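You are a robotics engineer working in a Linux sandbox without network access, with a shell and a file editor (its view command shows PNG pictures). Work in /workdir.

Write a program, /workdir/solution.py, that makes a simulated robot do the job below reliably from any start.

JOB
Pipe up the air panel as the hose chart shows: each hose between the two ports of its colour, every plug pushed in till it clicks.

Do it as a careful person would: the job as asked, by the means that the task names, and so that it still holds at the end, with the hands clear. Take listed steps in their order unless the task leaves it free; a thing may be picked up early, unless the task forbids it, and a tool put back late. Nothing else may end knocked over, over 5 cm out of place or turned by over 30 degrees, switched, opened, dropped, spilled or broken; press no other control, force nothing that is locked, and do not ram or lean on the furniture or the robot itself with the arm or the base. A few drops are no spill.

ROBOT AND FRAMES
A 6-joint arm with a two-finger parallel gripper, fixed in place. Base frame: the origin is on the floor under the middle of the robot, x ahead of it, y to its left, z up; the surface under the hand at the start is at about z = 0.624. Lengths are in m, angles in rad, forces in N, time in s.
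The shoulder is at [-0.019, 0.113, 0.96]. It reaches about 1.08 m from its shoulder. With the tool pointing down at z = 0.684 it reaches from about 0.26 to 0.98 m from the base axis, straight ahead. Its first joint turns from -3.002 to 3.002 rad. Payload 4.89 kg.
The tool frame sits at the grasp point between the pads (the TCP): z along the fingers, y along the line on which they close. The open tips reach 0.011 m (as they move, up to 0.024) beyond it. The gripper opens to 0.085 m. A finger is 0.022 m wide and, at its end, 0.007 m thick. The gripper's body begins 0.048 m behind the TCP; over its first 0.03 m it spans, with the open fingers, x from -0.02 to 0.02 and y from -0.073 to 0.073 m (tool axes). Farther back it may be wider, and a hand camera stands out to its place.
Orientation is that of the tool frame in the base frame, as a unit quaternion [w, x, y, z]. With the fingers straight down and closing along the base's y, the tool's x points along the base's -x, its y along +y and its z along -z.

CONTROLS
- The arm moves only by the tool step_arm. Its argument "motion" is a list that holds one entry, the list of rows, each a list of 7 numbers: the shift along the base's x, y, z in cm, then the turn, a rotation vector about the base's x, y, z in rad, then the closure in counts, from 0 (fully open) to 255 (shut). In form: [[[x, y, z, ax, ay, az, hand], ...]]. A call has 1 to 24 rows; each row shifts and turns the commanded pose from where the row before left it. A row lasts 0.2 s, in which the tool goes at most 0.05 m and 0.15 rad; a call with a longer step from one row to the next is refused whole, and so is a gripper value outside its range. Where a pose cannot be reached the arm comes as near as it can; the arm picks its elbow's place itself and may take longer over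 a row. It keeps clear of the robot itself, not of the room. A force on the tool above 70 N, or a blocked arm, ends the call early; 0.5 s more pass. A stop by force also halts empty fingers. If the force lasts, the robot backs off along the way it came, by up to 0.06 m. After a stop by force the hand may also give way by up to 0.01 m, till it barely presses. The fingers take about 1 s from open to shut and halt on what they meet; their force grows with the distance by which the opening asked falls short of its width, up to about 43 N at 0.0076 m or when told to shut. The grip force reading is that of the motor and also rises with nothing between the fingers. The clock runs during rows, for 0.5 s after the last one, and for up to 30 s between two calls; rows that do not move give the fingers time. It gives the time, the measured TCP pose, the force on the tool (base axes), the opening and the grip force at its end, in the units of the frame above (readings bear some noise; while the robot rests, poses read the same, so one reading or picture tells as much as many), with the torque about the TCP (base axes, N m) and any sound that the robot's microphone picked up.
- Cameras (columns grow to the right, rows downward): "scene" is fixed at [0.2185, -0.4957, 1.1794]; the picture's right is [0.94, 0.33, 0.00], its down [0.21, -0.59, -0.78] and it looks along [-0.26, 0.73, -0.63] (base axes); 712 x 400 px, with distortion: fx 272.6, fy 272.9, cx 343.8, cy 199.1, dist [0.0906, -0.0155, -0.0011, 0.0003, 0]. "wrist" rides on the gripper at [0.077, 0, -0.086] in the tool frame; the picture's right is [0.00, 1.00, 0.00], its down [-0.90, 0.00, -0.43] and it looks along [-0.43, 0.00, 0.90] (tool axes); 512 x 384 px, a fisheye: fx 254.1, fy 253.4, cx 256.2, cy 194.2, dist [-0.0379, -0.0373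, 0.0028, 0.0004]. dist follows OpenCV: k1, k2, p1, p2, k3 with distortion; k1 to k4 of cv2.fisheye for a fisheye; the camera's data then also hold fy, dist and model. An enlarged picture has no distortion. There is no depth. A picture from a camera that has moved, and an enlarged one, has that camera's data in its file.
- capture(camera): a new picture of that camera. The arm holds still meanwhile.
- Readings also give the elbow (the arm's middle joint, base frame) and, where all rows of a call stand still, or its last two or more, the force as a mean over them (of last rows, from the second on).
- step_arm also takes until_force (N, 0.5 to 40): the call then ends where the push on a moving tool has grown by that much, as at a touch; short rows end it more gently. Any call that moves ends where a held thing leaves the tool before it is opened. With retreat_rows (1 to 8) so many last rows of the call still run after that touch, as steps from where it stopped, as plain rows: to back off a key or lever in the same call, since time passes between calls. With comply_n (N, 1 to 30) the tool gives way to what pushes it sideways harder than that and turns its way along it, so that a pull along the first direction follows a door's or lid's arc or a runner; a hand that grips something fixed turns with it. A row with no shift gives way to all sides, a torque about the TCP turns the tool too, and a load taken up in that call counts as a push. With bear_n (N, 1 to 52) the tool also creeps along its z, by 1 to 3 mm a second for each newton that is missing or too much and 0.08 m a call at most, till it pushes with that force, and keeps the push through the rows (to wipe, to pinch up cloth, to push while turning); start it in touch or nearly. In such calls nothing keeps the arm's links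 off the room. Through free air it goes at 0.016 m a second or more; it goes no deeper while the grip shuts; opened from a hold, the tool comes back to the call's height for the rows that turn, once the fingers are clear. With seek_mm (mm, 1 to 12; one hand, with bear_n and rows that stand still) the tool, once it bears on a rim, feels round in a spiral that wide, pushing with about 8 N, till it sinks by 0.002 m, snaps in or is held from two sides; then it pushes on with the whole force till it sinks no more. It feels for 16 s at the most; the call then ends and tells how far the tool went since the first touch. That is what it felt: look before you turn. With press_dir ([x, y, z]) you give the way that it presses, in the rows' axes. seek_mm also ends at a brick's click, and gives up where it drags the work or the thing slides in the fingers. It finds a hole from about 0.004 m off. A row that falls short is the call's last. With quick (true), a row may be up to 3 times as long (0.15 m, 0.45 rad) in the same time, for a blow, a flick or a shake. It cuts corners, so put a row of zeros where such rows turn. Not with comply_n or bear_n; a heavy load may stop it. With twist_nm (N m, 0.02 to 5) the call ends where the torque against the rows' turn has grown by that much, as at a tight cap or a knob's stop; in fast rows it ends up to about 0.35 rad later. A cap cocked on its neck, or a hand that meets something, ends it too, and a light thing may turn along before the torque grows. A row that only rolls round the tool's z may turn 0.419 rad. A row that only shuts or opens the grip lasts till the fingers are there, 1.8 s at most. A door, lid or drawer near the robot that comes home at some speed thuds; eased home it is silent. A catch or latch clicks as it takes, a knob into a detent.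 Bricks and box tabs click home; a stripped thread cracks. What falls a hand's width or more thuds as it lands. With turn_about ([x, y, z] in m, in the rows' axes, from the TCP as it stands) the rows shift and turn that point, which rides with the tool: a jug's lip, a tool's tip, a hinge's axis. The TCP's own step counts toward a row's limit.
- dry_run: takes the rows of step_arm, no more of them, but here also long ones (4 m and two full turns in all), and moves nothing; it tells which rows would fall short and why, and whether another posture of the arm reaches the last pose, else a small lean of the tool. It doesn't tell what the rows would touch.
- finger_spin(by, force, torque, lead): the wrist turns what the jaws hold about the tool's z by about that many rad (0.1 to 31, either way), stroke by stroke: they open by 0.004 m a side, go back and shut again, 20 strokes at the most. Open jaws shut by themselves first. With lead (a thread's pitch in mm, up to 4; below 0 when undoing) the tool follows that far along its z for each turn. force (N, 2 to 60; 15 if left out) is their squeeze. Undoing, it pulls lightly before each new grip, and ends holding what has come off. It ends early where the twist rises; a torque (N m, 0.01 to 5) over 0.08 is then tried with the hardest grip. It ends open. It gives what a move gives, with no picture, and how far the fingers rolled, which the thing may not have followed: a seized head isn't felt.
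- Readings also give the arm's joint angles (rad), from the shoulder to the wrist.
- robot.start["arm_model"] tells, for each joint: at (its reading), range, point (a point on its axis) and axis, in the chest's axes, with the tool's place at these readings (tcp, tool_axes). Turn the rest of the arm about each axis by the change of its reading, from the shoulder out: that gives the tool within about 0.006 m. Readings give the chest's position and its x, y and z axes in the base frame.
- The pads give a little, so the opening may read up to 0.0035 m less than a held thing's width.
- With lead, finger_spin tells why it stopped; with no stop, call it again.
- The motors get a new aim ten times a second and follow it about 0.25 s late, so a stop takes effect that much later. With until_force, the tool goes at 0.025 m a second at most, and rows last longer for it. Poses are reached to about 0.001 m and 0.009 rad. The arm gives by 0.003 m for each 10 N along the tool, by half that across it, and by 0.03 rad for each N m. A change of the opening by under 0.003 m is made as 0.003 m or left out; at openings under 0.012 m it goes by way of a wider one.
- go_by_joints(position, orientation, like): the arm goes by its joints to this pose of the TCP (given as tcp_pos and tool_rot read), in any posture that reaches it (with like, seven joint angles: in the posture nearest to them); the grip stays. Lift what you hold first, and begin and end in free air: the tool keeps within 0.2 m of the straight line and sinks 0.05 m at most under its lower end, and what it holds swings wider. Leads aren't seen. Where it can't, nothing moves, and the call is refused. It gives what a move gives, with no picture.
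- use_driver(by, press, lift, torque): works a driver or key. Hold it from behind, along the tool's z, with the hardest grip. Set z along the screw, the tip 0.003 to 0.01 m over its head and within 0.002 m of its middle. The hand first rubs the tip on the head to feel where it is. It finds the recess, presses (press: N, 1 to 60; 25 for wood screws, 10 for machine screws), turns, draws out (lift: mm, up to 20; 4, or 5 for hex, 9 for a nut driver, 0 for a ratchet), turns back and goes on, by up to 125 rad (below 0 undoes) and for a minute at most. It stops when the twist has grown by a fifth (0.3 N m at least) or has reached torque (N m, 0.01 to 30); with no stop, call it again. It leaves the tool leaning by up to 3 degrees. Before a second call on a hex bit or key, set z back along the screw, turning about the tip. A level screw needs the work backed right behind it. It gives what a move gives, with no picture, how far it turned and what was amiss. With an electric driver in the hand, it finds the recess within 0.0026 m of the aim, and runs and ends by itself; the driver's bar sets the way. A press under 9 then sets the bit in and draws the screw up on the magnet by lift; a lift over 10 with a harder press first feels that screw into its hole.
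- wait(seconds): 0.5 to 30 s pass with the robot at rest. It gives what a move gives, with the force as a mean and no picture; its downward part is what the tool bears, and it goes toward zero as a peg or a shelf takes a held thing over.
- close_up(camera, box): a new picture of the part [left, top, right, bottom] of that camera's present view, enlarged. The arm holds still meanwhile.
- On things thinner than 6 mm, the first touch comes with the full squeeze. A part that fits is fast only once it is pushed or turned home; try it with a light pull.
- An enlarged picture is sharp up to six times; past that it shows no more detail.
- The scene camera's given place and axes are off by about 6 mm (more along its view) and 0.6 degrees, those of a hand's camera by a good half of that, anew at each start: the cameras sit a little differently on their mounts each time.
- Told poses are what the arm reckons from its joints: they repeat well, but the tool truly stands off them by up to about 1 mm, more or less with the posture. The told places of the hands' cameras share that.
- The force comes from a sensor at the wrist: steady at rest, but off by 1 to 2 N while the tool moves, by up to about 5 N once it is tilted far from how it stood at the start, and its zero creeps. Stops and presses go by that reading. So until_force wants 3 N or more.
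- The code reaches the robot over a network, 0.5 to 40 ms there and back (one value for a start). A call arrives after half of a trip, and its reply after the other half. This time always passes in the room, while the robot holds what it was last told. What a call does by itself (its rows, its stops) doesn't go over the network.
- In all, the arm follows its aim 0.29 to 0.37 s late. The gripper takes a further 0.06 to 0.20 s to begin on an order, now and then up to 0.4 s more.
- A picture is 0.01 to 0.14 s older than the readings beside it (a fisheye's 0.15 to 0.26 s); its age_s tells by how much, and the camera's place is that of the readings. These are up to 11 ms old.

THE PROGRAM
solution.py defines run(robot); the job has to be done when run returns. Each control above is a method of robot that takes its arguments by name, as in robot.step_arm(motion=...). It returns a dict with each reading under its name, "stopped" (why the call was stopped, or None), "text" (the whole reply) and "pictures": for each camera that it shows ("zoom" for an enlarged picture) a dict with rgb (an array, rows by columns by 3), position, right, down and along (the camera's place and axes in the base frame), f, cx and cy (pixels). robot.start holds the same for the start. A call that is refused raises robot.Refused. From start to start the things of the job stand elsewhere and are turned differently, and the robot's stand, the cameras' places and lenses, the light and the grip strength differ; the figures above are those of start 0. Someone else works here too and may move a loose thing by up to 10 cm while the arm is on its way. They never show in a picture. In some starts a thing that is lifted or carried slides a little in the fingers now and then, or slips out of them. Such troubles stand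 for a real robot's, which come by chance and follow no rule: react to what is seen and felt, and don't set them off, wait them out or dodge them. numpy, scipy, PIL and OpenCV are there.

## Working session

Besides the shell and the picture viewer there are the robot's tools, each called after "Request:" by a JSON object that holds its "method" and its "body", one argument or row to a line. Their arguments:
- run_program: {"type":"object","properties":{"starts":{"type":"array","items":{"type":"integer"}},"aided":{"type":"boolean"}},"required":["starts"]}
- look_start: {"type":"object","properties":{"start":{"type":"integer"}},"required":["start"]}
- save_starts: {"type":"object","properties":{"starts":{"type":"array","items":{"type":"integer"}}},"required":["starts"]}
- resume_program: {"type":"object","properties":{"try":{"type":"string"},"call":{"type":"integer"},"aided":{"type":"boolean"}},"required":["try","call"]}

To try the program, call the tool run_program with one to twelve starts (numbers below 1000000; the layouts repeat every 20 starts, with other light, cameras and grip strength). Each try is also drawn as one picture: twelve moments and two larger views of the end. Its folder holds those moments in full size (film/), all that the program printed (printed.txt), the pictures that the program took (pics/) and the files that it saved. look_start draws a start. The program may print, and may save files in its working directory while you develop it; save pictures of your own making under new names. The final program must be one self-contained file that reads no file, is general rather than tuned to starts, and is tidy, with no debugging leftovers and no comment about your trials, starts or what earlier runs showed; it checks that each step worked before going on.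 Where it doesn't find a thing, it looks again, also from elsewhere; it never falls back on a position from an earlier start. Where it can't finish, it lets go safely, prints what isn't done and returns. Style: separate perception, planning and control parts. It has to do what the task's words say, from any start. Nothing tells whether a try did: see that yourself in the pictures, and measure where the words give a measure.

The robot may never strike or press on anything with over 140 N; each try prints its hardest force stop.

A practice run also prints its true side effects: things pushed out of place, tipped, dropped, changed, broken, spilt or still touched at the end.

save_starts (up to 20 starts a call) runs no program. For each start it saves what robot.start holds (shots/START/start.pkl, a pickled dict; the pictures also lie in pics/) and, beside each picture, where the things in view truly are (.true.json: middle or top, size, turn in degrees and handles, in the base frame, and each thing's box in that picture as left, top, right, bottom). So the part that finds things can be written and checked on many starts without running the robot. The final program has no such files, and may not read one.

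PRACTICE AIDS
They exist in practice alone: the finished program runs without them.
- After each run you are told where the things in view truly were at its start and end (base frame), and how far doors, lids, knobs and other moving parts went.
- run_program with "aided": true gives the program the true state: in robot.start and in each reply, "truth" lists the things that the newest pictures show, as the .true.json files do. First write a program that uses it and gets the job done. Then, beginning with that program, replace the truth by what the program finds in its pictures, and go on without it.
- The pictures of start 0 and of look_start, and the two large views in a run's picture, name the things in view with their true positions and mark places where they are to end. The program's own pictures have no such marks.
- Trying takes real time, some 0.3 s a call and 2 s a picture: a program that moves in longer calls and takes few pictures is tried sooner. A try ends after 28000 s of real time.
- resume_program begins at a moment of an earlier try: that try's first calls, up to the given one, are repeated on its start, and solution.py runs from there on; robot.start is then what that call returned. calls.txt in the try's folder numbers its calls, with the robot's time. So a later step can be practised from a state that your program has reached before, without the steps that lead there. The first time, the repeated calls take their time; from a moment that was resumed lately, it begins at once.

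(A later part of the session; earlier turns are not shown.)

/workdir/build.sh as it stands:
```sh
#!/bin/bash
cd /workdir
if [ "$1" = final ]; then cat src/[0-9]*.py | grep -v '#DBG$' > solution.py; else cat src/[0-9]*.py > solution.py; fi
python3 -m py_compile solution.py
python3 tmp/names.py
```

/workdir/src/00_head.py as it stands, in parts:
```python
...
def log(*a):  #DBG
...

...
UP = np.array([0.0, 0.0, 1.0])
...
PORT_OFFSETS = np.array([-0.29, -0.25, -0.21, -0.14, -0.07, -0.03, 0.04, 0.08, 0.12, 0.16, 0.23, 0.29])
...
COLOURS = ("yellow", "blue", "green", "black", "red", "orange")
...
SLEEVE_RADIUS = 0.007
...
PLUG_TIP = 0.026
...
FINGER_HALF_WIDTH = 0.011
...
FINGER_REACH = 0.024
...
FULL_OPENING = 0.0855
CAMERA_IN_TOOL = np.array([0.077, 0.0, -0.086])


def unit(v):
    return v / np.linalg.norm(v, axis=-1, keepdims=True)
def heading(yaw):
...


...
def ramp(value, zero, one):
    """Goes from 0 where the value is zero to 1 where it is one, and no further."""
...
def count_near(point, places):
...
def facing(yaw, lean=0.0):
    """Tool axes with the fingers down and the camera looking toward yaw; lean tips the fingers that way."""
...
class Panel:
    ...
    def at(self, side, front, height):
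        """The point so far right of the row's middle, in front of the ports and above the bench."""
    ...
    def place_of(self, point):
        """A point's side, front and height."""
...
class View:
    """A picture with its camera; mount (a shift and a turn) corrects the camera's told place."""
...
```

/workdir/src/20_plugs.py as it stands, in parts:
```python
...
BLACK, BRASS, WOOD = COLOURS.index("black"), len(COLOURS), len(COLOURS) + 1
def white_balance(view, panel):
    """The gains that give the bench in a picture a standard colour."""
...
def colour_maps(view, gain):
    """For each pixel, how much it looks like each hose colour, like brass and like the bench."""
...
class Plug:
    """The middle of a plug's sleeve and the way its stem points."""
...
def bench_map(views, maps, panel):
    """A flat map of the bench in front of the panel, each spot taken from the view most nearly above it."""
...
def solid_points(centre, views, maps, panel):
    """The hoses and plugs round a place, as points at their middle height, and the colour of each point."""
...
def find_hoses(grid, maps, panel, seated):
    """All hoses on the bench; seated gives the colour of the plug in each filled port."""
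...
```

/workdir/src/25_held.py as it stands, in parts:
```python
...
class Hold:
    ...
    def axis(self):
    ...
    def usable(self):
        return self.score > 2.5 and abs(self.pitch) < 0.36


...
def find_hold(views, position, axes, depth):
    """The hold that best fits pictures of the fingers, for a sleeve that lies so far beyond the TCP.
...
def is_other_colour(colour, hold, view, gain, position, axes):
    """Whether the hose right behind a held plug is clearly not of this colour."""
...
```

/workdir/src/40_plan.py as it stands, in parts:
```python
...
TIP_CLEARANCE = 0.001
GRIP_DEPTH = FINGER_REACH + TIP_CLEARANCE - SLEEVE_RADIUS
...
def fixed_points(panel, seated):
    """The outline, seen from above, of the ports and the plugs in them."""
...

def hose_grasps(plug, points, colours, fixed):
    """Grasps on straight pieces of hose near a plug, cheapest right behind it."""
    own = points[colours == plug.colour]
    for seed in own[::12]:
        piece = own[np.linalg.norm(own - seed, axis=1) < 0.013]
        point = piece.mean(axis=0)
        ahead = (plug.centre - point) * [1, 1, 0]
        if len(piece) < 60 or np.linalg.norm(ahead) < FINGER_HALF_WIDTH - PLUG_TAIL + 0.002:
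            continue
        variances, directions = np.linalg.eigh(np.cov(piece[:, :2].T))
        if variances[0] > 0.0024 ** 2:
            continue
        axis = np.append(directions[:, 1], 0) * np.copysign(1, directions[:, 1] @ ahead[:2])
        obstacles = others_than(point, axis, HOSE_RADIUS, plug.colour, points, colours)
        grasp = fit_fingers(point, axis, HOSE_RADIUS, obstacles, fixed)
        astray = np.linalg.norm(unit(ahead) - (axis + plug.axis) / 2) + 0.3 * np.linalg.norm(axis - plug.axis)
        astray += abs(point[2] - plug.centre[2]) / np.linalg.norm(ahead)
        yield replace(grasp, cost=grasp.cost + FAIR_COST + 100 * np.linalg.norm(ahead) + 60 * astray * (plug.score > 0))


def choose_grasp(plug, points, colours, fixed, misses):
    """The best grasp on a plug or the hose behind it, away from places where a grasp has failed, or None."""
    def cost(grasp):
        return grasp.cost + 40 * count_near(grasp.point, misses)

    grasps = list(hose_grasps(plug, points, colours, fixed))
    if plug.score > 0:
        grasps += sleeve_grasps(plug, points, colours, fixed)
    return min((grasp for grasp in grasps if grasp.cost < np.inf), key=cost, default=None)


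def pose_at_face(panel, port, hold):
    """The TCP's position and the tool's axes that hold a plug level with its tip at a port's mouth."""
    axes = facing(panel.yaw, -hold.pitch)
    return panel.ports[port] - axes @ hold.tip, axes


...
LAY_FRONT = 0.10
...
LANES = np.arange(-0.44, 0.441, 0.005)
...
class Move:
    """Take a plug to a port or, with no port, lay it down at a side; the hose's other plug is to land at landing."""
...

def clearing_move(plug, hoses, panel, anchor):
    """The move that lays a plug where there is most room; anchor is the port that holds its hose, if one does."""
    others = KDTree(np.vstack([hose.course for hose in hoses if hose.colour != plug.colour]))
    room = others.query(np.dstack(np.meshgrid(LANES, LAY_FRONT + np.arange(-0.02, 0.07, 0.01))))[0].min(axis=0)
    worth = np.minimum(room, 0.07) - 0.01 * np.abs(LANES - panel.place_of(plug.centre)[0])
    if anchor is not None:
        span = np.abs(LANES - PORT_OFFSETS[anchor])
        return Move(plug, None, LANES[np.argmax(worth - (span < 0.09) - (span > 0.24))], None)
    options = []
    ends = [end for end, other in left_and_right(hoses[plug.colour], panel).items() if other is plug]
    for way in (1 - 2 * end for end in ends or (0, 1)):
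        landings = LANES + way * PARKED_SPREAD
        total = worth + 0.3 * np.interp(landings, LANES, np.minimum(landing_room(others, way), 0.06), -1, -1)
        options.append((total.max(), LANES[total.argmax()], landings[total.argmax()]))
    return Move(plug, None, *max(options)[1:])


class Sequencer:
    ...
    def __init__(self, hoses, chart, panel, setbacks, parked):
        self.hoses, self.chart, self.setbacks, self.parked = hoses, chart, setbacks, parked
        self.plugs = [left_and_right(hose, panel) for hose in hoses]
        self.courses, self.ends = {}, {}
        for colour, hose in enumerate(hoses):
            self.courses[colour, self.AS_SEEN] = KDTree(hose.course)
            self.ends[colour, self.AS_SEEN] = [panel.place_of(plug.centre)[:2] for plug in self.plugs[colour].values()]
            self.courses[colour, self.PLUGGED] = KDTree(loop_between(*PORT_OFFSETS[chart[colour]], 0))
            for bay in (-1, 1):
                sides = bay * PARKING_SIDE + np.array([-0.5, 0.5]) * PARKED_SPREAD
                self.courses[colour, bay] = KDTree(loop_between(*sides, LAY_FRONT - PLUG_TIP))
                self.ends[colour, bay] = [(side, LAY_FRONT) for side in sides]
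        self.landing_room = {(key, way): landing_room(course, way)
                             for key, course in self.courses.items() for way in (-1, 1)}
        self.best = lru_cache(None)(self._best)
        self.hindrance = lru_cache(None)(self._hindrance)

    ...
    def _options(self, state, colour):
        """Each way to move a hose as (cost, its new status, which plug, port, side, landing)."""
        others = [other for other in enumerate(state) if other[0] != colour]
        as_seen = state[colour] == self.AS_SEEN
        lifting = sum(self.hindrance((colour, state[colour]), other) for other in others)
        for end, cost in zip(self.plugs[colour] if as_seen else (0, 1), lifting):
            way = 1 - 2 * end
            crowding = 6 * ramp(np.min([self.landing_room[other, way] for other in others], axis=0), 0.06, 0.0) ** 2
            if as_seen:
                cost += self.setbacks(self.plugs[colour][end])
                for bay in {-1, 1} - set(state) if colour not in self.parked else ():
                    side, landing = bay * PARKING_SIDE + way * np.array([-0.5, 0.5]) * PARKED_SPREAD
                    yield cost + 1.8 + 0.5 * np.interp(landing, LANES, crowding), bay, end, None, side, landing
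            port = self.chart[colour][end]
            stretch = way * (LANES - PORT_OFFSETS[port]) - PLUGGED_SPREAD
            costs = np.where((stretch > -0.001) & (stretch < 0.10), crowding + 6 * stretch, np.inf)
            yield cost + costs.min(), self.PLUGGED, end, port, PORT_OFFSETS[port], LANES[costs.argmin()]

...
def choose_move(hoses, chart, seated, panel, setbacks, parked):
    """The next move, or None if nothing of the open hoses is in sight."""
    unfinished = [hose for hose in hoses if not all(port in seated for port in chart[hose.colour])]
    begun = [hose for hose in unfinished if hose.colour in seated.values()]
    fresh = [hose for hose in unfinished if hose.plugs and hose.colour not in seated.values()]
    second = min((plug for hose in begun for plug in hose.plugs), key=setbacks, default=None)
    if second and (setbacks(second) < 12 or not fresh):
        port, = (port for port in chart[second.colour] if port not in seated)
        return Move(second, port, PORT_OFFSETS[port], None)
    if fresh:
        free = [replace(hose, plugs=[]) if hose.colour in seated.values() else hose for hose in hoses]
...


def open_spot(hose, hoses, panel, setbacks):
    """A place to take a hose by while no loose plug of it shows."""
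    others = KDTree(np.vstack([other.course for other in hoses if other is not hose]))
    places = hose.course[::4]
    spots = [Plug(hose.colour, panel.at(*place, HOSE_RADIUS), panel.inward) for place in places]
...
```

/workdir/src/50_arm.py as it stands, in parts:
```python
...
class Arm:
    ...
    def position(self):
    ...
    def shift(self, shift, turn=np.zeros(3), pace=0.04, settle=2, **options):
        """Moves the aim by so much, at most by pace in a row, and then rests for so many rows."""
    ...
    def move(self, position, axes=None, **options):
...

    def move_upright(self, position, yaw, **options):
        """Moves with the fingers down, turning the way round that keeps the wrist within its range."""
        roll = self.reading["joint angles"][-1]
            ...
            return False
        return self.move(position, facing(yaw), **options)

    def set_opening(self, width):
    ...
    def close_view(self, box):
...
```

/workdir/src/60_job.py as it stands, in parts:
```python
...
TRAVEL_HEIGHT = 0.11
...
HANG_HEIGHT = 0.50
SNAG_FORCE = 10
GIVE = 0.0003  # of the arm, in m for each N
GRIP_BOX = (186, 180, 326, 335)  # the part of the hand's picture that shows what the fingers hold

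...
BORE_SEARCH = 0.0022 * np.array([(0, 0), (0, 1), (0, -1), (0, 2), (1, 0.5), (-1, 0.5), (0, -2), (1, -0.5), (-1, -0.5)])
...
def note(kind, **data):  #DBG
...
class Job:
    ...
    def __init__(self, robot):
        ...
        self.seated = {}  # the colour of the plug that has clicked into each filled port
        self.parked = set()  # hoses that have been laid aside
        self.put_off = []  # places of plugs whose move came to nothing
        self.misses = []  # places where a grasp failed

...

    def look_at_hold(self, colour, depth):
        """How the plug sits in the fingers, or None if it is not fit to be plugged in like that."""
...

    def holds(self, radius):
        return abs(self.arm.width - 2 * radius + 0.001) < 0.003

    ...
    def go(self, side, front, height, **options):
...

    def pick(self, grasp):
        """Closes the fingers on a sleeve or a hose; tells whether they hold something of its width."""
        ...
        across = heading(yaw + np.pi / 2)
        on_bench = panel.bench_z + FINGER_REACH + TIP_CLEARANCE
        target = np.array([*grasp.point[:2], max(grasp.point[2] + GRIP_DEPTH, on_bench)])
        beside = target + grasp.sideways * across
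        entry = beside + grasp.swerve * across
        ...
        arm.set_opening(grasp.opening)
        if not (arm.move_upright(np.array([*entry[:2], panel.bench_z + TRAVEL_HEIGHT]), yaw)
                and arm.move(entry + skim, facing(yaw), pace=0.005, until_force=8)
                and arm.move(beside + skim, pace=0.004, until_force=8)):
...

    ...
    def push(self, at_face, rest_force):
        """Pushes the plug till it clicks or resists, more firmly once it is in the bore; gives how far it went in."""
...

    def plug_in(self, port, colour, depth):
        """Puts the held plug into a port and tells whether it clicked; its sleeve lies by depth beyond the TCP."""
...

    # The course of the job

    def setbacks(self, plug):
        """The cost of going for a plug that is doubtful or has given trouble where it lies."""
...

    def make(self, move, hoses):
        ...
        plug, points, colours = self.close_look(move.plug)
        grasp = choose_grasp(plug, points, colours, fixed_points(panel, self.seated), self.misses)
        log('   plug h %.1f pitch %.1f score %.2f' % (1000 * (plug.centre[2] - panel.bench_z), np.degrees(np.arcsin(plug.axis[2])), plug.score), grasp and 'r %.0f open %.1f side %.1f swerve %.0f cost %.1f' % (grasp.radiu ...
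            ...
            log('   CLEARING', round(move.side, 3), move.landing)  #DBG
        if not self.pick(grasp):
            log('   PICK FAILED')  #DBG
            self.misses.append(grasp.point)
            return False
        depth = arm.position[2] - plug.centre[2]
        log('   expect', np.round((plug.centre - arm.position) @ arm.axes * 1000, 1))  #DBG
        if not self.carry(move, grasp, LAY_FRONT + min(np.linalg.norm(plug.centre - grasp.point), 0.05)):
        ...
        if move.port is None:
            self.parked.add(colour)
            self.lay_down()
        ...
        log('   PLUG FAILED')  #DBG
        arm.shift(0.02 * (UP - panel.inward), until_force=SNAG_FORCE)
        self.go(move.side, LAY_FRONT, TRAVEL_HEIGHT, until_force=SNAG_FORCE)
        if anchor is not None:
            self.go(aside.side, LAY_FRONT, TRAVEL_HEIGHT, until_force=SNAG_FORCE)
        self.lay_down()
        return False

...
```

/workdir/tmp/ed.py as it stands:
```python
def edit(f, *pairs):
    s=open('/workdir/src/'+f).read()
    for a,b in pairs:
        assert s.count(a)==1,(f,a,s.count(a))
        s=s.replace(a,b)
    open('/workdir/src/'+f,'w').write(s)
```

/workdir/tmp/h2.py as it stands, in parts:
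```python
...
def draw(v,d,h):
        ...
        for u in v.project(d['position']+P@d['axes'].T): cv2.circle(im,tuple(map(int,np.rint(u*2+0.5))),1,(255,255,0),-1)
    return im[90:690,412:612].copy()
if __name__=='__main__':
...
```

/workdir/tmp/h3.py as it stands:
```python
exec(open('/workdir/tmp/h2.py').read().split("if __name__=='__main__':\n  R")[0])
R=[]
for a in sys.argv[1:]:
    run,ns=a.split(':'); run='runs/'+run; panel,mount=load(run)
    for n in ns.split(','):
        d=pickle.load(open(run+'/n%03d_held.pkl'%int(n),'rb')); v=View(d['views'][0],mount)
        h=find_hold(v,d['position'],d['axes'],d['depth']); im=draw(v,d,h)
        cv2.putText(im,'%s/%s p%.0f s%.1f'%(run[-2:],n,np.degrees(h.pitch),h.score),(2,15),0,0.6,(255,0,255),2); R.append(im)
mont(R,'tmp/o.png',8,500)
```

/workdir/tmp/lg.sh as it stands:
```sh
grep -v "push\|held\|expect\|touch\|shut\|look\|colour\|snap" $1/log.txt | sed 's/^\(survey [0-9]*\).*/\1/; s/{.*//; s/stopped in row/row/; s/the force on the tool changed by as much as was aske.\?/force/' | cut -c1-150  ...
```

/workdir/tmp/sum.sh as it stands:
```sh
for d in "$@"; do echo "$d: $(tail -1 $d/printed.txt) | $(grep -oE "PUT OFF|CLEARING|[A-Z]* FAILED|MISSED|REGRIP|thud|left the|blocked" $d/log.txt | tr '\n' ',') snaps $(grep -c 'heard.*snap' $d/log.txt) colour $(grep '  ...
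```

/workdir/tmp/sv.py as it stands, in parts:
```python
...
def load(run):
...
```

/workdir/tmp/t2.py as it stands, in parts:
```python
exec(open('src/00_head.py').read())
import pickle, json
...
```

```bash
cd /workdir; grep -A6 "1962.0" runs/016_start32/log.txt | cut -c1-150 | tail -4; python3 - <<'E'
exec(open('/workdir/tmp/ed.py').read())
edit('00_head.py',('''CAMERA_IN_TOOL = np.array([0.077, 0.0, -0.086])
''','''CAMERA_IN_TOOL = np.array([0.077, 0.0, -0.086])
HAND_LENGTH = 0.3  # from the wrist to the TCP
UPRIGHT_REACH = 0.98  # from the base's axis, with the fingers straight down
'''))
edit('25_held.py',('''        return self.score > 2.5 and abs(self.pitch) < 0.36
''','''        """Whether the plug shows clearly, lies well within the fingers and is not turned too far."""
        sleeve = self.tip - PLUG_TIP * self.axis
        return self.score > 2.4 and abs(sleeve[0]) < 0.011 and abs(self.pitch) < 0.36
'''))
edit('40_plan.py',
('''def hose_grasps(plug, points, colours, fixed):
    """Grasps on straight pieces of hose near a plug, cheapest right behind it."""
    own = points[colours == plug.colour]
''','''def hose_grasps(plug, points, colours, fixed):
    """Grasps on straight pieces of hose near a plug, cheapest right behind it."""
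    own = points[colours == plug.colour]
'''),
('''def choose_grasp(plug, points, colours, fixed, misses):
    """The best grasp on a plug or the hose behind it, away from places where a grasp has failed, or None."""
    def cost(grasp):
        return grasp.cost + 40 * count_near(grasp.point, misses)

    grasps = list(hose_grasps(plug, points, colours, fixed))
''','''def choose_grasp(plug, points, colours, panel, seated, misses):
    """The best grasp on a plug or the hose behind it, away from places where a grasp has failed, or None."""
    def cost(grasp):
        return grasp.cost + 40 * count_near(grasp.point, misses)

    def at_seated_end(grasp):
        side, front, height = panel.place_of(grasp.point)
        return height > 0.025 and any(np.hypot(side - PORT_OFFSETS[port], front) < 0.15
                                      for port, colour in seated.items() if colour == plug.colour)

    fixed = fixed_points(panel, seated)
    grasps = [grasp for grasp in hose_grasps(plug, points, colours, fixed) if not at_seated_end(grasp)]
'''),
('''def pose_at_face(''','''def lean_to_reach(point):
    """How far the fingers must lean outward to reach a point with ease; below 0 where there is reach to spare."""
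    return (np.linalg.norm(point[:2]) + 0.04 - UPRIGHT_REACH) / HAND_LENGTH


def grasp_lean(grasp, goal):
    """The lean at which to take a plug so that the arm reaches both it and, holding it level, its goal."""
    return np.clip(max(lean_to_reach(grasp.point), lean_to_reach(goal) + np.arcsin(grasp.axis[2])), 0, 0.25)


def pose_at_face('''),
('''def clearing_move(plug, hoses, panel, anchor):
    """The move that lays a plug where there is most room; anchor is the port that holds its hose, if one does."""
''','''def clearing_move(plug, hoses, panel, anchor, tried):
    """The move that lays a plug where there is most room, away from lanes already tried.

    anchor is the port that holds the plug's hose, if one does.
    """
'''),
('''    if anchor is not None:
        span = np.abs(LANES - PORT_OFFSETS[anchor])
        return Move(plug, None, LANES[np.argmax(worth - (span < 0.09) - (span > 0.24))], None)
''','''    worth -= sum(0.025 * ramp(np.abs(LANES - lane), 0.06, 0.02) for lane in tried)
    if anchor is not None:
        span = np.abs(LANES - PORT_OFFSETS[anchor])
        worth -= 0.015 * ramp(span, 0.16, 0.22) + (span < 0.09) + (span > 0.22)
        return Move(plug, None, LANES[worth.argmax()], None)
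'''),
('''    """The next move, or None if nothing of the open hoses is in sight."""
''','''    """The next move, or None if nothing of the open hoses is in sight.

    A hose that is begun is finished first. One that shows no plug worth another go is shifted by some other part.
    """
    hoses = [replace(hose, plugs=[plug for plug in hose.plugs if setbacks(plug) < 14]) for hose in hoses]
'''),
('''    if second and (setbacks(second) < 12 or not fresh):
''','''    if second:
'''),
('''    others = KDTree(np.vstack([other.course for other in hoses if other is not hose]))
''','''    others = KDTree(np.vstack([other.course for other in hoses if other.colour != hose.colour]))
'''))
s=open('src/60_job.py').read()
edit('60_job.py',
('SNAG_FORCE = 10','SNAG_FORCE = 7'),
('(186, 180, 326, 335)','(186, 168, 326, 342)'),
('''        self.parked = set()  # hoses that have been laid aside
''','''        self.parked = {}  # the lanes in which each hose has been laid down
'''),
(s[s.index('    def look_at_hold'):s.index('    def holds(')],'''    def look_at_hold(self, side, colour, depth):
        """How the plug sits in the fingers, as seen over two backgrounds, or None if it cannot be plugged in so."""
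        arm, views = self.arm, []
        for front in (LAY_FRONT + 0.055, LAY_FRONT):
            if not self.go(side, front, TRAVEL_HEIGHT, until_force=SNAG_FORCE):
                return None
            views.append(arm.close_view(GRIP_BOX))
        hold = find_hold(views, arm.position, arm.axes, depth)
        n = note('held', views=views, position=arm.position, axes=arm.axes, depth=depth, colour=colour, truth=None, width=arm.width)  #DBG
        log('   held', n, arm.width, np.round((hold.tip - PLUG_TIP * hold.axis) * 1000, 1), 'pitch %.0f margin %.2f score %.1f' % (np.degrees(hold.pitch), find_hold.margin, hold.score))  #DBG
        wrong = is_other_colour(colour, hold, views[-1], self.gain, arm.position, arm.axes)
        return hold if hold.usable and self.holds(SLEEVE_RADIUS) and not wrong else None

'''),
('''    def pick(self, grasp):''','''    def pick(self, grasp, lean):'''),
('''        on_bench = panel.bench_z + FINGER_REACH + TIP_CLEARANCE
        target = np.array([*grasp.point[:2], max(grasp.point[2] + GRIP_DEPTH, on_bench)])
''','''        on_bench = panel.bench_z + FINGER_REACH * np.cos(lean) + FINGER_HALF_WIDTH * np.sin(lean) + TIP_CLEARANCE
        target = grasp.point + max(GRIP_DEPTH, on_bench - grasp.point[2]) * (UP - np.tan(lean) * heading(yaw))
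'''),
('''entry + skim, facing(yaw), pace''','''entry + skim, facing(yaw, lean), pace'''),
('''panel.bench_z + TRAVEL_HEIGHT]), yaw)''','''panel.bench_z + TRAVEL_HEIGHT]), yaw, lean)'''),
(s[s.index('    def plug_in'):s.index('    # The course of the job')],'''    def push_home(self, at_face):
        """Pushes the plug in, with a second grip if it sticks or slides in the first; tells whether it clicked."""
        arm = self.arm
        rest_force, arm.clicked = arm.force, False
        if self.push(at_face, rest_force) > 0.006 and not arm.clicked:
            log('   REGRIP')  #DBG
            arm.set_opening(0.019)
            arm.shift(-0.005 * self.panel.inward, pace=0.003)
            arm.set_opening(0)
            if self.holds(SLEEVE_RADIUS):
                self.push(at_face - 0.005 * self.panel.inward, rest_force)
        return arm.clicked

    def plug_in(self, port, colour, depth):
        """Puts the held plug into a port and tells whether it clicked; its sleeve lies by depth beyond the TCP."""
        arm, panel = self.arm, self.panel
        for aside, rise in BORE_SEARCH:
            hold = self.look_at_hold(PORT_OFFSETS[port], colour, depth)
            if hold is None:
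                return False
            at_face, axes = pose_at_face(panel, port, hold)
            at_face += aside * panel.right + rise * UP
            stand_off, start = at_face - 0.015 * panel.inward, at_face - 0.006 * panel.inward
            in_line = (arm.move(stand_off + 0.02 * UP, axes, until_force=SNAG_FORCE)
                       and arm.move(stand_off, axes, until_force=SNAG_FORCE)
                       and arm.move(start, axes, pace=0.005, settle=3)
                       and np.linalg.norm(arm.position - start) < 0.003)
            if in_line and self.push_home(at_face):
                return True
            log('   MISSED BORE', aside, rise, in_line)  #DBG
            arm.move(np.array([*stand_off[:2], arm.position[2]]), pace=0.004)
            if not (self.go(PORT_OFFSETS[port], 0.06, TRAVEL_HEIGHT, until_force=SNAG_FORCE) and in_line):
                return False
        return False

'''),
('''colours, fixed_points(panel, self.seated), self.misses)''','''colours, panel, self.seated, self.misses)'''),
('''hoses, panel, anchor)''','''hoses, panel, anchor, self.parked.get(colour, []))'''),
('''        if not self.pick(grasp):
''','''        goal = grasp.point if move.port is None else panel.ports[move.port]
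        if grasp_lean(grasp, goal): log('   lean %.2f' % grasp_lean(grasp, goal))  #DBG
        if not self.pick(grasp, grasp_lean(grasp, goal)):
'''),
('''        depth = arm.position[2] - plug.centre[2]
''','''        depth = (plug.centre - arm.position) @ arm.axes[:, 2]
'''),
('''self.parked.add(colour)''','''self.parked.setdefault(colour, []).append(move.side)'''),
('''        arm.shift(0.02 * (UP - panel.inward), until_force=SNAG_FORCE)
        self.go(move.side, LAY_FRONT, TRAVEL_HEIGHT, until_force=SNAG_FORCE)
        if anchor is not None:
            self.go(aside.side, LAY_FRONT, TRAVEL_HEIGHT, until_force=SNAG_FORCE)
''','''        self.go(move.side if anchor is None else aside.side, LAY_FRONT, TRAVEL_HEIGHT, until_force=SNAG_FORCE)
'''))
edit('50_arm.py',('''    def move_upright(self, position, yaw, **options):''','''    def move_upright(self, position, yaw, lean=0.0, **options):'''),
('''self.move(position, facing(yaw), **options)''','''self.move(position, facing(yaw, lean), **options)'''))
E
./build.sh final; ./build.sh
cat > tmp/br.py <<'E'
exec(open('/workdir/tmp/sv.py').read().split("if __name__")[0])
for run in sorted(glob.glob('runs/01[356]_*')):
    panel,mount=load(run); B=[]
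    for f in sorted(glob.glob(run+'/n*_look.pkl'))[:12:2]:
        for p in pickle.load(open(f,'rb'))['views']:
            v=View(p,mount); B.append(colour_maps(v,white_balance(v,panel))[...,BRASS].mean())
    print(run[-2:],'%.3f/%.3f r%.2f'%(np.median(B),max(B),np.linalg.norm(panel.ports[:,:2],axis=1).max()),end='; ')
E
python3 tmp/br.py
```

```text
   touch at [-1.5 -4.8 22.9] height 48.2 w 0.0255 [-0.5  0.9  0.5]
   PICK FAILED
survey 94 blu(-0.443 0.089 0 1.06) blu(-0.404 0.082 5 1.03) sits 0.7 0.8 0.6 0.8 0.8 1.0 0.7 0.8 0.9 1.0
   plan 4.2  blueR>6(-0.13,4.2) {}
unused []
unused []
t0 0.008/0.026 r0.85; t1 0.009/0.032 r0.90; 10 0.006/0.026 r0.87; 11 0.011/0.029 r0.91; t2 0.010/0.021 r0.95; t4 0.010/0.061 r0.81; t5 0.013/0.038 r0.78; t7 0.014/0.032 r0.82; 29 0.007/0.032 r0.85; 39 0.006/0.028 r0.85; 23 0.011/0.029 r0.83; 26 0.005/0.040 r0.82; 28 0.007/0.022 r0.78; 32 0.020/0.053 r0.96; 33 0.013/0.073 r0.92; 34 0.012/0.029 r0.80; 35 0.016/0.063 r0.93; 36 0.018/0.042 r0.82; 37 0.010/0.048 r0.81; 38 0.006/0.017 r0.86; 
```

```bash
cd /workdir; awk '{t=$0} /19[78][0-9]\.[0-9]/' runs/016_start32/calls.txt | cut -c1-260 | head -9; python3 - <<'E'
exec(open('/workdir/tmp/sv.py').read().split("if __name__")[0])
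panel,m=load('runs/016_start32'); d=pickle.load(open('runs/016_start32/n093_look.pkl','rb')); c=d['plug']['centre']; print(c,np.linalg.norm(c[:2]),d['plug']['axis'])
s=pickle.load(open('shots/0/start.pkl','rb')); print(s['arm_model'])
E
```

```text
1182 1972.0 s step_arm
1183 1972.8 s step_arm
1184 1974.7 s step_arm
1185 1975.7 s step_arm
1186 1979.2 s step_arm
1187 1980.0 s step_arm
1188 1983.1 s step_arm
1189 1984.7 s step_arm
1190 1985.8 s step_arm
[0.228  0.9238 0.6323] 0.9515234409006637 [0.699  0.7121 0.0654]
{'at': [0.6079, -0.02426, 0.0, 2.2342, 2.20889, 1.57254, 0.61034], 'range': [[-2.96706, 2.96706], [-1.65806, 1.95477], [0.0, 0.0], [0.03491, 2.86234], [-1.15192, 4.76475], [-2.96706, 2.96706], [-3.05433, 3.05433]], 'point': [[0.06, 0.0, 0.0], [-0.0188, 0.1133, 0.0], [-0.0188, 0.1133, 0.0], [0.0475, -0.0001, 0.4249], [0.3058, 0.1795, 0.1911], [0.2333, 0.2838, 0.1911], [0.3154, 0.3407, 0.091]], 'axis': [[0.0, 0.0, 1.0], [-0.5711, 0.8209, 0.0], [0.0, 0.0, 0.0], [-0.5711, 0.8209, 0.0], [0.5711, -0.8209, 0.0], [-0.8209, -0.5711, 0.0011], [0.0001, -0.0021, -1.0]], 'slides': [False, False, False, False, False, False, False], 'tcp': [0.3154, 0.3404, -0.0511], 'tool_axes': [[-1.0, 0.0026, -0.0001], [0.0026, 1.0, -0.0021], [0.0001, -0.0021, -1.0]]}
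```

```bash
cd /workdir; python3 - <<'E'
exec(open('/workdir/tmp/ed.py').read())
edit('00_head.py',('''HAND_LENGTH = 0.3  # from the wrist to the TCP
UPRIGHT_REACH = 0.98  # from the base's axis, with the fingers straight down
''','''HAND_LENGTH = 0.24  # from the wrist to the TCP
FIRST_JOINT = np.array([0.06, 0.0])
UPRIGHT_REACH = 0.92  # from the first joint's axis, with the fingers straight down
'''))
edit('40_plan.py',('np.linalg.norm(point[:2]) + 0.04 - UPRIGHT','np.linalg.norm(point[..., :2] - FIRST_JOINT, axis=-1) + 0.02 - UPRIGHT'),
('grasp.axis[2])), 0, 0.25)','grasp.axis[2])), 0, 0.3)'),
('''    worth -= sum(0.025''','''    worth -= 0.05 * ramp(lean_to_reach(panel.at(LANES, LAY_FRONT, 0)), 0.05, 0.25)
    worth -= sum(0.025'''),
('''        self.courses, self.ends = {}, {}
''','''        self.bays = {bay for bay in (-1, 1) if lean_to_reach(panel.at(bay * LANES[-1], LAY_FRONT, 0)) < 0.2}
        self.courses, self.ends = {}, {}
'''),
('''            for bay in (-1, 1):
''','''            for bay in self.bays:
'''),
('for bay in {-1, 1} - set','for bay in self.bays - set'))
E
./build.sh final; ./build.sh
cat > tmp/smoke.py <<'E'
exec(open('/workdir/tmp/sv.py').read().split("if __name__")[0])
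log=lambda *a:0
chart={3:[0,3],5:[1,4],1:[2,6],0:[5,7],4:[8,10],2:[9,11]}
for run,n in (('016_start33',41),('016_start32',2),('016_start32',46)):
    panel,mount=load('runs/'+run); d=pickle.load(open('runs/%s/n%03d_survey.pkl'%(run,n),'rb')); V=[View(p,mount) for p in d['views']]; M=[colour_maps(v,white_balance(v,panel)) for v in V]
    H=find_hoses(*bench_map(V,M,panel),panel,d['seated'])
    for sb in (lambda p:0,lambda p:20*(p.score>0)):
        m=choose_move(H,chart,d['seated'],panel,sb,{}); print(COLOURS[m.plug.colour],m.port,np.round(panel.place_of(m.plug.centre),2),[round(clearing_move(m.plug,H,panel,a,t).side,2) for a,t in((None,[]),(1,[-.03]))])
    l=pickle.load(open('runs/%s/n%03d_look.pkl'%(run,n+1),'rb')); V=[View(p,mount) for p in l['views']]; M=[colour_maps(v,white_balance(v,panel)) for v in V]; p=Plug(**l['plug'])
    g=choose_grasp(p,*solid_points(p.centre,V,M,panel),panel,d['seated'],[]); print(g and (g.cost,grasp_lean(g,panel.ports[0])))
E
python3 tmp/smoke.py
```

```text
unused []
unused []
black 0 [-0.3   0.12  0.01] [np.float64(-0.38), np.float64(-0.34)]
black None [-0.13  0.25  0.  ] [np.float64(-0.28), np.float64(-0.34)]
None
blue None [-0.11  0.1   0.01] [np.float64(-0.18), np.float64(-0.14)]
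yellow None [-0.25  0.3   0.  ] [np.float64(-0.25), np.float64(-0.34)]
(np.float64(1.0), np.float64(0.1494020196422598))
orange 4 [0.02 0.02 0.01] [np.float64(0.04), np.float64(-0.07)]
yellow None [-0.27  0.3   0.  ] [np.float64(0.44), np.float64(-0.42)]
(np.float64(25.40050795730895), np.float64(0.14086952575022943))
```

Request:
{"method": "run_program", "body": {
  "starts": [52,42]
}}

```text
start 52: the program ran to its end; ended at 1350 s after 738 calls; force stops 0; side effects: none; picture: runs/017_start52/film.png
truly, at the start (base frame, m): yellow hose middle [0.233, 0.712, 0.616]; yellow plug middle [0.302, 0.831, 0.619], turned -44.0 degrees; yellow plug middle [0.349, 0.787, 0.619], turned -44.0 degrees; blue hose middle [0.366, 0.572, 0.616]; blue plug middle [0.389, 0.707, 0.619], turned -24.0 degrees; blue plug middle [0.448, 0.681, 0.619], turned -24.0 degrees; green hose middle [0.462, 0.539, 0.616]; green plug middle [0.508, 0.665, 0.619], turned -35.0 degrees; green plug middle [0.559, 0.638, 0.619], turned -32.0 degrees; black hose middle [0.492, 0.438, 0.617]; black plug middle [0.583, 0.533, 0.619], turned 142.0 degrees; black plug middle [0.61, 0.484, 0.621], turned 102.0 degrees; red hose middle [0.636, 0.343, 0.618]; red plug middle [0.669, 0.473, 0.619], turned -26.0 degrees; red plug middle [0.701, 0.458, 0.619], turned -15.0 degrees; orange hose middle [0.673, 0.278, 0.617]
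truly, at the end (base frame, m): yellow hose middle [0.511, 0.547, 0.636]; yellow plug middle [0.568, 0.677, 0.657], turned -47.0 degrees; yellow plug middle [0.643, 0.597, 0.657], turned -47.0 degrees; blue hose middle [0.444, 0.637, 0.645]; blue plug middle [0.616, 0.626, 0.657], turned 132.0 degrees; blue plug middle [0.446, 0.809, 0.657], turned 133.0 degrees; green hose middle [0.647, 0.402, 0.637]; green plug middle [0.698, 0.538, 0.657], turned -47.0 degrees; green plug middle [0.786, 0.443, 0.657], turned -48.0 degrees; black hose middle [0.347, 0.725, 0.638]; black plug middle [0.492, 0.757, 0.657], turned 131.0 degrees; black plug middle [0.391, 0.867, 0.657], turned 134.0 degrees; red hose middle [0.603, 0.454, 0.636]; red plug middle [0.67, 0.567, 0.657], turned -47.0 degrees; red plug middle [0.745, 0.487, 0.657], turned -48.0 degrees; orange hose middle [0.386, 0.686, 0.642]
Done: every plug clicked into its port and is seen there.
rounds 16

start 42: the program ran to its end; ended at 1386 s after 751 calls; force stops 0; side effects: none; picture: runs/017_start42/film.png
truly, at the start (base frame, m): yellow hose middle [0.278, 0.707, 0.632]; yellow plug middle [0.385, 0.793, 0.635], turned -65.0 degrees; yellow plug middle [0.412, 0.735, 0.635], turned -65.0 degrees; blue hose middle [0.42, 0.507, 0.633]; blue plug middle [0.418, 0.645, 0.635], turned -13.0 degrees; blue plug middle [0.477, 0.629, 0.635], turned -10.0 degrees; green hose middle [0.478, 0.452, 0.633]; green plug middle [0.516, 0.572, 0.635], turned -34.0 degrees; green plug middle [0.566, 0.566, 0.635], turned -28.0 degrees; black hose middle [0.559, 0.415, 0.632]; black plug middle [0.622, 0.537, 0.635], turned -41.0 degrees; black plug middle [0.67, 0.494, 0.635], turned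 -41.0 degrees; red hose middle [0.615, 0.328, 0.633]; red plug middle [0.698, 0.433, 0.635], turned -48.0 degrees; red plug middle [0.709, 0.419, 0.635], turned -36.0 degrees; orange hose middle [0.693, 0.303, 0.633]
truly, at the end (base frame, m): yellow hose middle [0.567, 0.501, 0.651]; yellow plug middle [0.618, 0.633, 0.673], turned -43.0 degrees; yellow plug middle [0.698, 0.557, 0.673], turned -44.0 degrees; blue hose middle [0.497, 0.586, 0.655]; blue plug middle [0.489, 0.757, 0.673], turned -42.0 degrees; blue plug middle [0.669, 0.584, 0.673], turned -46.0 degrees; green hose middle [0.718, 0.359, 0.65]; green plug middle [0.756, 0.501, 0.673], turned -44.0 degrees; green plug middle [0.849, 0.411, 0.672], turned -43.0 degrees; black hose middle [0.396, 0.667, 0.655]; black plug middle [0.431, 0.813, 0.673], turned -43.0 degrees; black plug middle [0.539, 0.709, 0.672], turned -44.0 degrees; red hose middle [0.677, 0.396, 0.655]; red plug middle [0.806, 0.453, 0.673], turned 136.0 degrees; red plug middle [0.727, 0.529, 0.673], turned 137.0 degrees; orange hose middle [0.438, 0.63, 0.652]
Done: every plug clicked into its port and is seen there.
rounds 17
```

```bash
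cd /workdir; sed -i 's/ hold \$(/ margin $(grep -h " held" $d\/log.txt | sed "s\/.*margin\/\/; s\/score.*\/\/" | sort -n | head -1) hold $(/' tmp/sum.sh; bash tmp/sum.sh runs/017_*; grep -A6 "  lean" runs/017_*/log.txt | grep "lean\|held\|expect" | cut -c20-120; python3 tmp/miss.py 700 runs/017_*
```

```text
runs/017_start42: rounds 17 | PUT OFF,REGRIP,MISSED,PUT OFF, snaps 12 colour 1.0 sits 0.7 margin  0.06  hold  3.0
runs/017_start52: rounds 16 | MISSED,MISSED,REGRIP,CARRY FAILED,CARRY FAILED,CARRY FAILED, snaps 12 colour 1.0 sits 0.4 margin  0.31  hold  3.1
g.txt:   lean 0.00
g.txt-   expect [-1.3  0.4 17.6]
g.txt-   held 24 0.0137 [-1.2 -0.  17.6] pitch -1 margin 0.45 score 3.3
g.txt:   lean 0.26
g.txt-   expect [-1.8  0.5 19.3]
g.txt-   held 6 0.0135 [-2.  -0.  19.3] pitch -10 margin 0.31 score 3.1
g.txt:   lean 0.15
g.txt-   expect [-2.3 -0.8 19.2]
g.txt-   held 9 0.0135 [ 2.4  0.  19.2] pitch -19 margin 0.66 score 3.2
g.txt:   lean 0.09
g.txt-   expect [-1.5 -0.2 18.4]
g.txt-   held 35 0.0132 [-1.2 -0.  18.4] pitch -6 margin 0.37 score 3.1
== runs/017_start42
*  blue to 2 None from [-0.096 0.176 0.007] 408.9 | plug h 10.1 pitch -15.5 score 1.08 r 7 open 26.0 side 0.0 swerve 0 cost 7.0 | shut 0.0132 height 26.4 [-0.77 -0.27 -0.07] | expect [-1.3 -0.8 16.3] | held 17 0.0132 [-0. -0. 16.3] pitch -6 margin 0.48 score 3.3 | [-0.2 1.9 0.9] [0.8 -3.1 1.4] | [-0.4 4.8 1.2] [1.8 -4.8 3.7] | [-0.3 6. 1.4] [0.5 -15.9 4.4] | [-0.5 6.8 1.3] [2.5 -25.5 6.5] | [-0.4 7.2 1.3] [1. -27.7 5.] | REGRIP | [0. 6.7 2.1] [-1.3 0.4 0.2] | [-0.3 7.5 2.1] [-0.9 -15.1 4.] | [-0.3 8.8 1.9] [-0.5 -25.5 4.8] | [-0.5 10. 1.3] [-0.3 -29.6 4.2] | [-0.3 11. 1.1] [1.3 -30.5 2.5] | [-0.3 11.6 1.] [-0.2 -31.2 2.6] | MISSED BORE 0.0 0.0 True | held 18 0.0132 [-0.4 -0. 16.3] pitch -4 mar
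== runs/017_start52
*  black to 3 None from [-0.359 0.041 0.007] 212.9 | plug h 7.1 pitch -2.0 score 1.20 r 7 open 26.0 side 0.0 swerve 32 cost 19.1 | lean 0.15 | shut 0.0135 height 25.7 [-1.25 1.53 5.58] | expect [-2.3 -0.8 19.2] | held 9 0.0135 [2.4 0. 19.2] pitch -19 margin 0.66 score 3.2 | [0.1 3.2 -0.1] [0.3 0. 0.1] | [-0.2 4.2 0.3] [1.7 -11.4 1.6] | [-0.2 4.3 0.4] [1.8 -18. 3.1] | MISSED BORE 0.0 0.0 True | held 10 0.0135 [3.2 0. 19.2] pitch -19 margin 0.68 score 3.2 | [0.5 2.9 -0.2] [-0.3 -0.2 -0.3] | [0.2 3.3 -0.1] [2.1 -14.3 2.1] | MISSED BORE 0.0 0.0022 True | held 11 0.0135 [3.4 0. 19.2] pitch -19 margin 0.55 score 3.2 | [-0.3 3.2 -0.4] [0.4 -0.1 -0.4] | [0.2 5.9 -0.3] [1.2 -2.7 -0.] | [-0.1 10.1 0.] [
```

```bash
cd /workdir; python3 tmp/miss.py 1700 runs/017_* | cut -c680-; bash tmp/lg.sh runs/017_start52 | sed 's/plan.*STEP//' | grep -A1 "CARRY" | cut -c1-250; sed -i "s/v=View(d\['views'\]\[0\],mount)/vs=[View(p,mount) for p in d['views']]; v=vs[-1]/; s/find_hold(v,/find_hold(vs,/" tmp/h3.py; sed -i 's/return im\[90:690,412:612\]/return im[100:690,im.shape[1]\/\/2-100:im.shape[1]\/\/2+100]/' tmp/h2.py; grep -h held runs/017_start42/log.txt | sort -t'n' -k2 | head -2; python3 tmp/h3.py 017_start42:17,18 017_start52:6,9,11
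```

```text
 -0. 16.3] pitch -4 margin 0.40 score 3.3 | [-0.5 2.3 0.] [-0.6 -3.9 1.] | [-0.4 4.4 0.] [-0.6 -4.5 1.4] | [-0.5 5.8 0.1] [0.1 -15.9 3.2] | [-0.8 6.1 -0.1] [2. -22. 4.2] | [-0.6 6.7 -0.5] [0.8 -23.5 3.2] | heard snap 509.4 | [-0.5 10.5 -0.5] [-0.5 -15.6 0.4] | [-0.5 10.7 -0.5] [0.1 -21.2 1.8]

-0.] | [-0.1 10.1 0.] [1.4 -7.3 2.1] | [0. 10.9 -0.1] [2.7 -19.2 4.4] | [0. 11.2 0.2] [2.6 -32.2 5.8] | REGRIP | [0.1 12.3 0.5] [-0.2 0.3 0.2] | [0.1 12.7 0.7] [0.2 -13.5 2.9] | heard snap 334.2 | [0.1 16.3 0.8] [0.2 -18.4 4.]
 39 STEP blue to 2 None from [0.135 0.086 0.007] 1117.2 plug h 10.3 pitch -16.4 score 0.81 r 7 open 26.0 side 0.0 swerve -32 cost 23.0 stop row 3: force1148.8 [ 2.3 -0.9 -0.5] z 0.723 CARRY FAILED 0.0132 stop row 3: force1151.7 [-0.5 0. 3.1] z 0.674 
 41 STEP blue to 2 None from [0.14 0.086 0.007] 1169.0 plug h 10.1 pitch -15.4 score 1.07 r 7 open 26.0 side 0.0 swerve 0 cost 0.0 stop row 3: force1200.1 [ 1. -0.6 -1.3] z 0.722 CARRY FAILED 0.0132 stop row 3: force1203.2 [0.3 0. 1.5] z 0.669 
 43 STEP blue to 2 None from [0.149 0.097 0.007] 1220.5 plug h 9.3 pitch -11.7 score 1.07 r 7 open 26.0 side 0.0 swerve 0 cost 0.0 stop row 3: force1252.2 [ 0.8 0. -1.4] z 0.722 CARRY FAILED 0.0132 stop row 3: force1255.7 [ 0.6 -0.6 1.6] z 0.659 
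 45 STEP blue to 2 None from [0.068 0.089 0.007] 1273.5 plug h 37.6 pitch -6.9 score 1.16 r 7 open 25.5 side 0.3 swerve 0 cost 3.6 
   held 48 0.0132 [-1.  -0.  16.1] pitch -11 margin 0.06 score 3.0
   held 11 0.0132 [-1.6 -0.  17.7] pitch -0 margin 0.23 score 3.1
```

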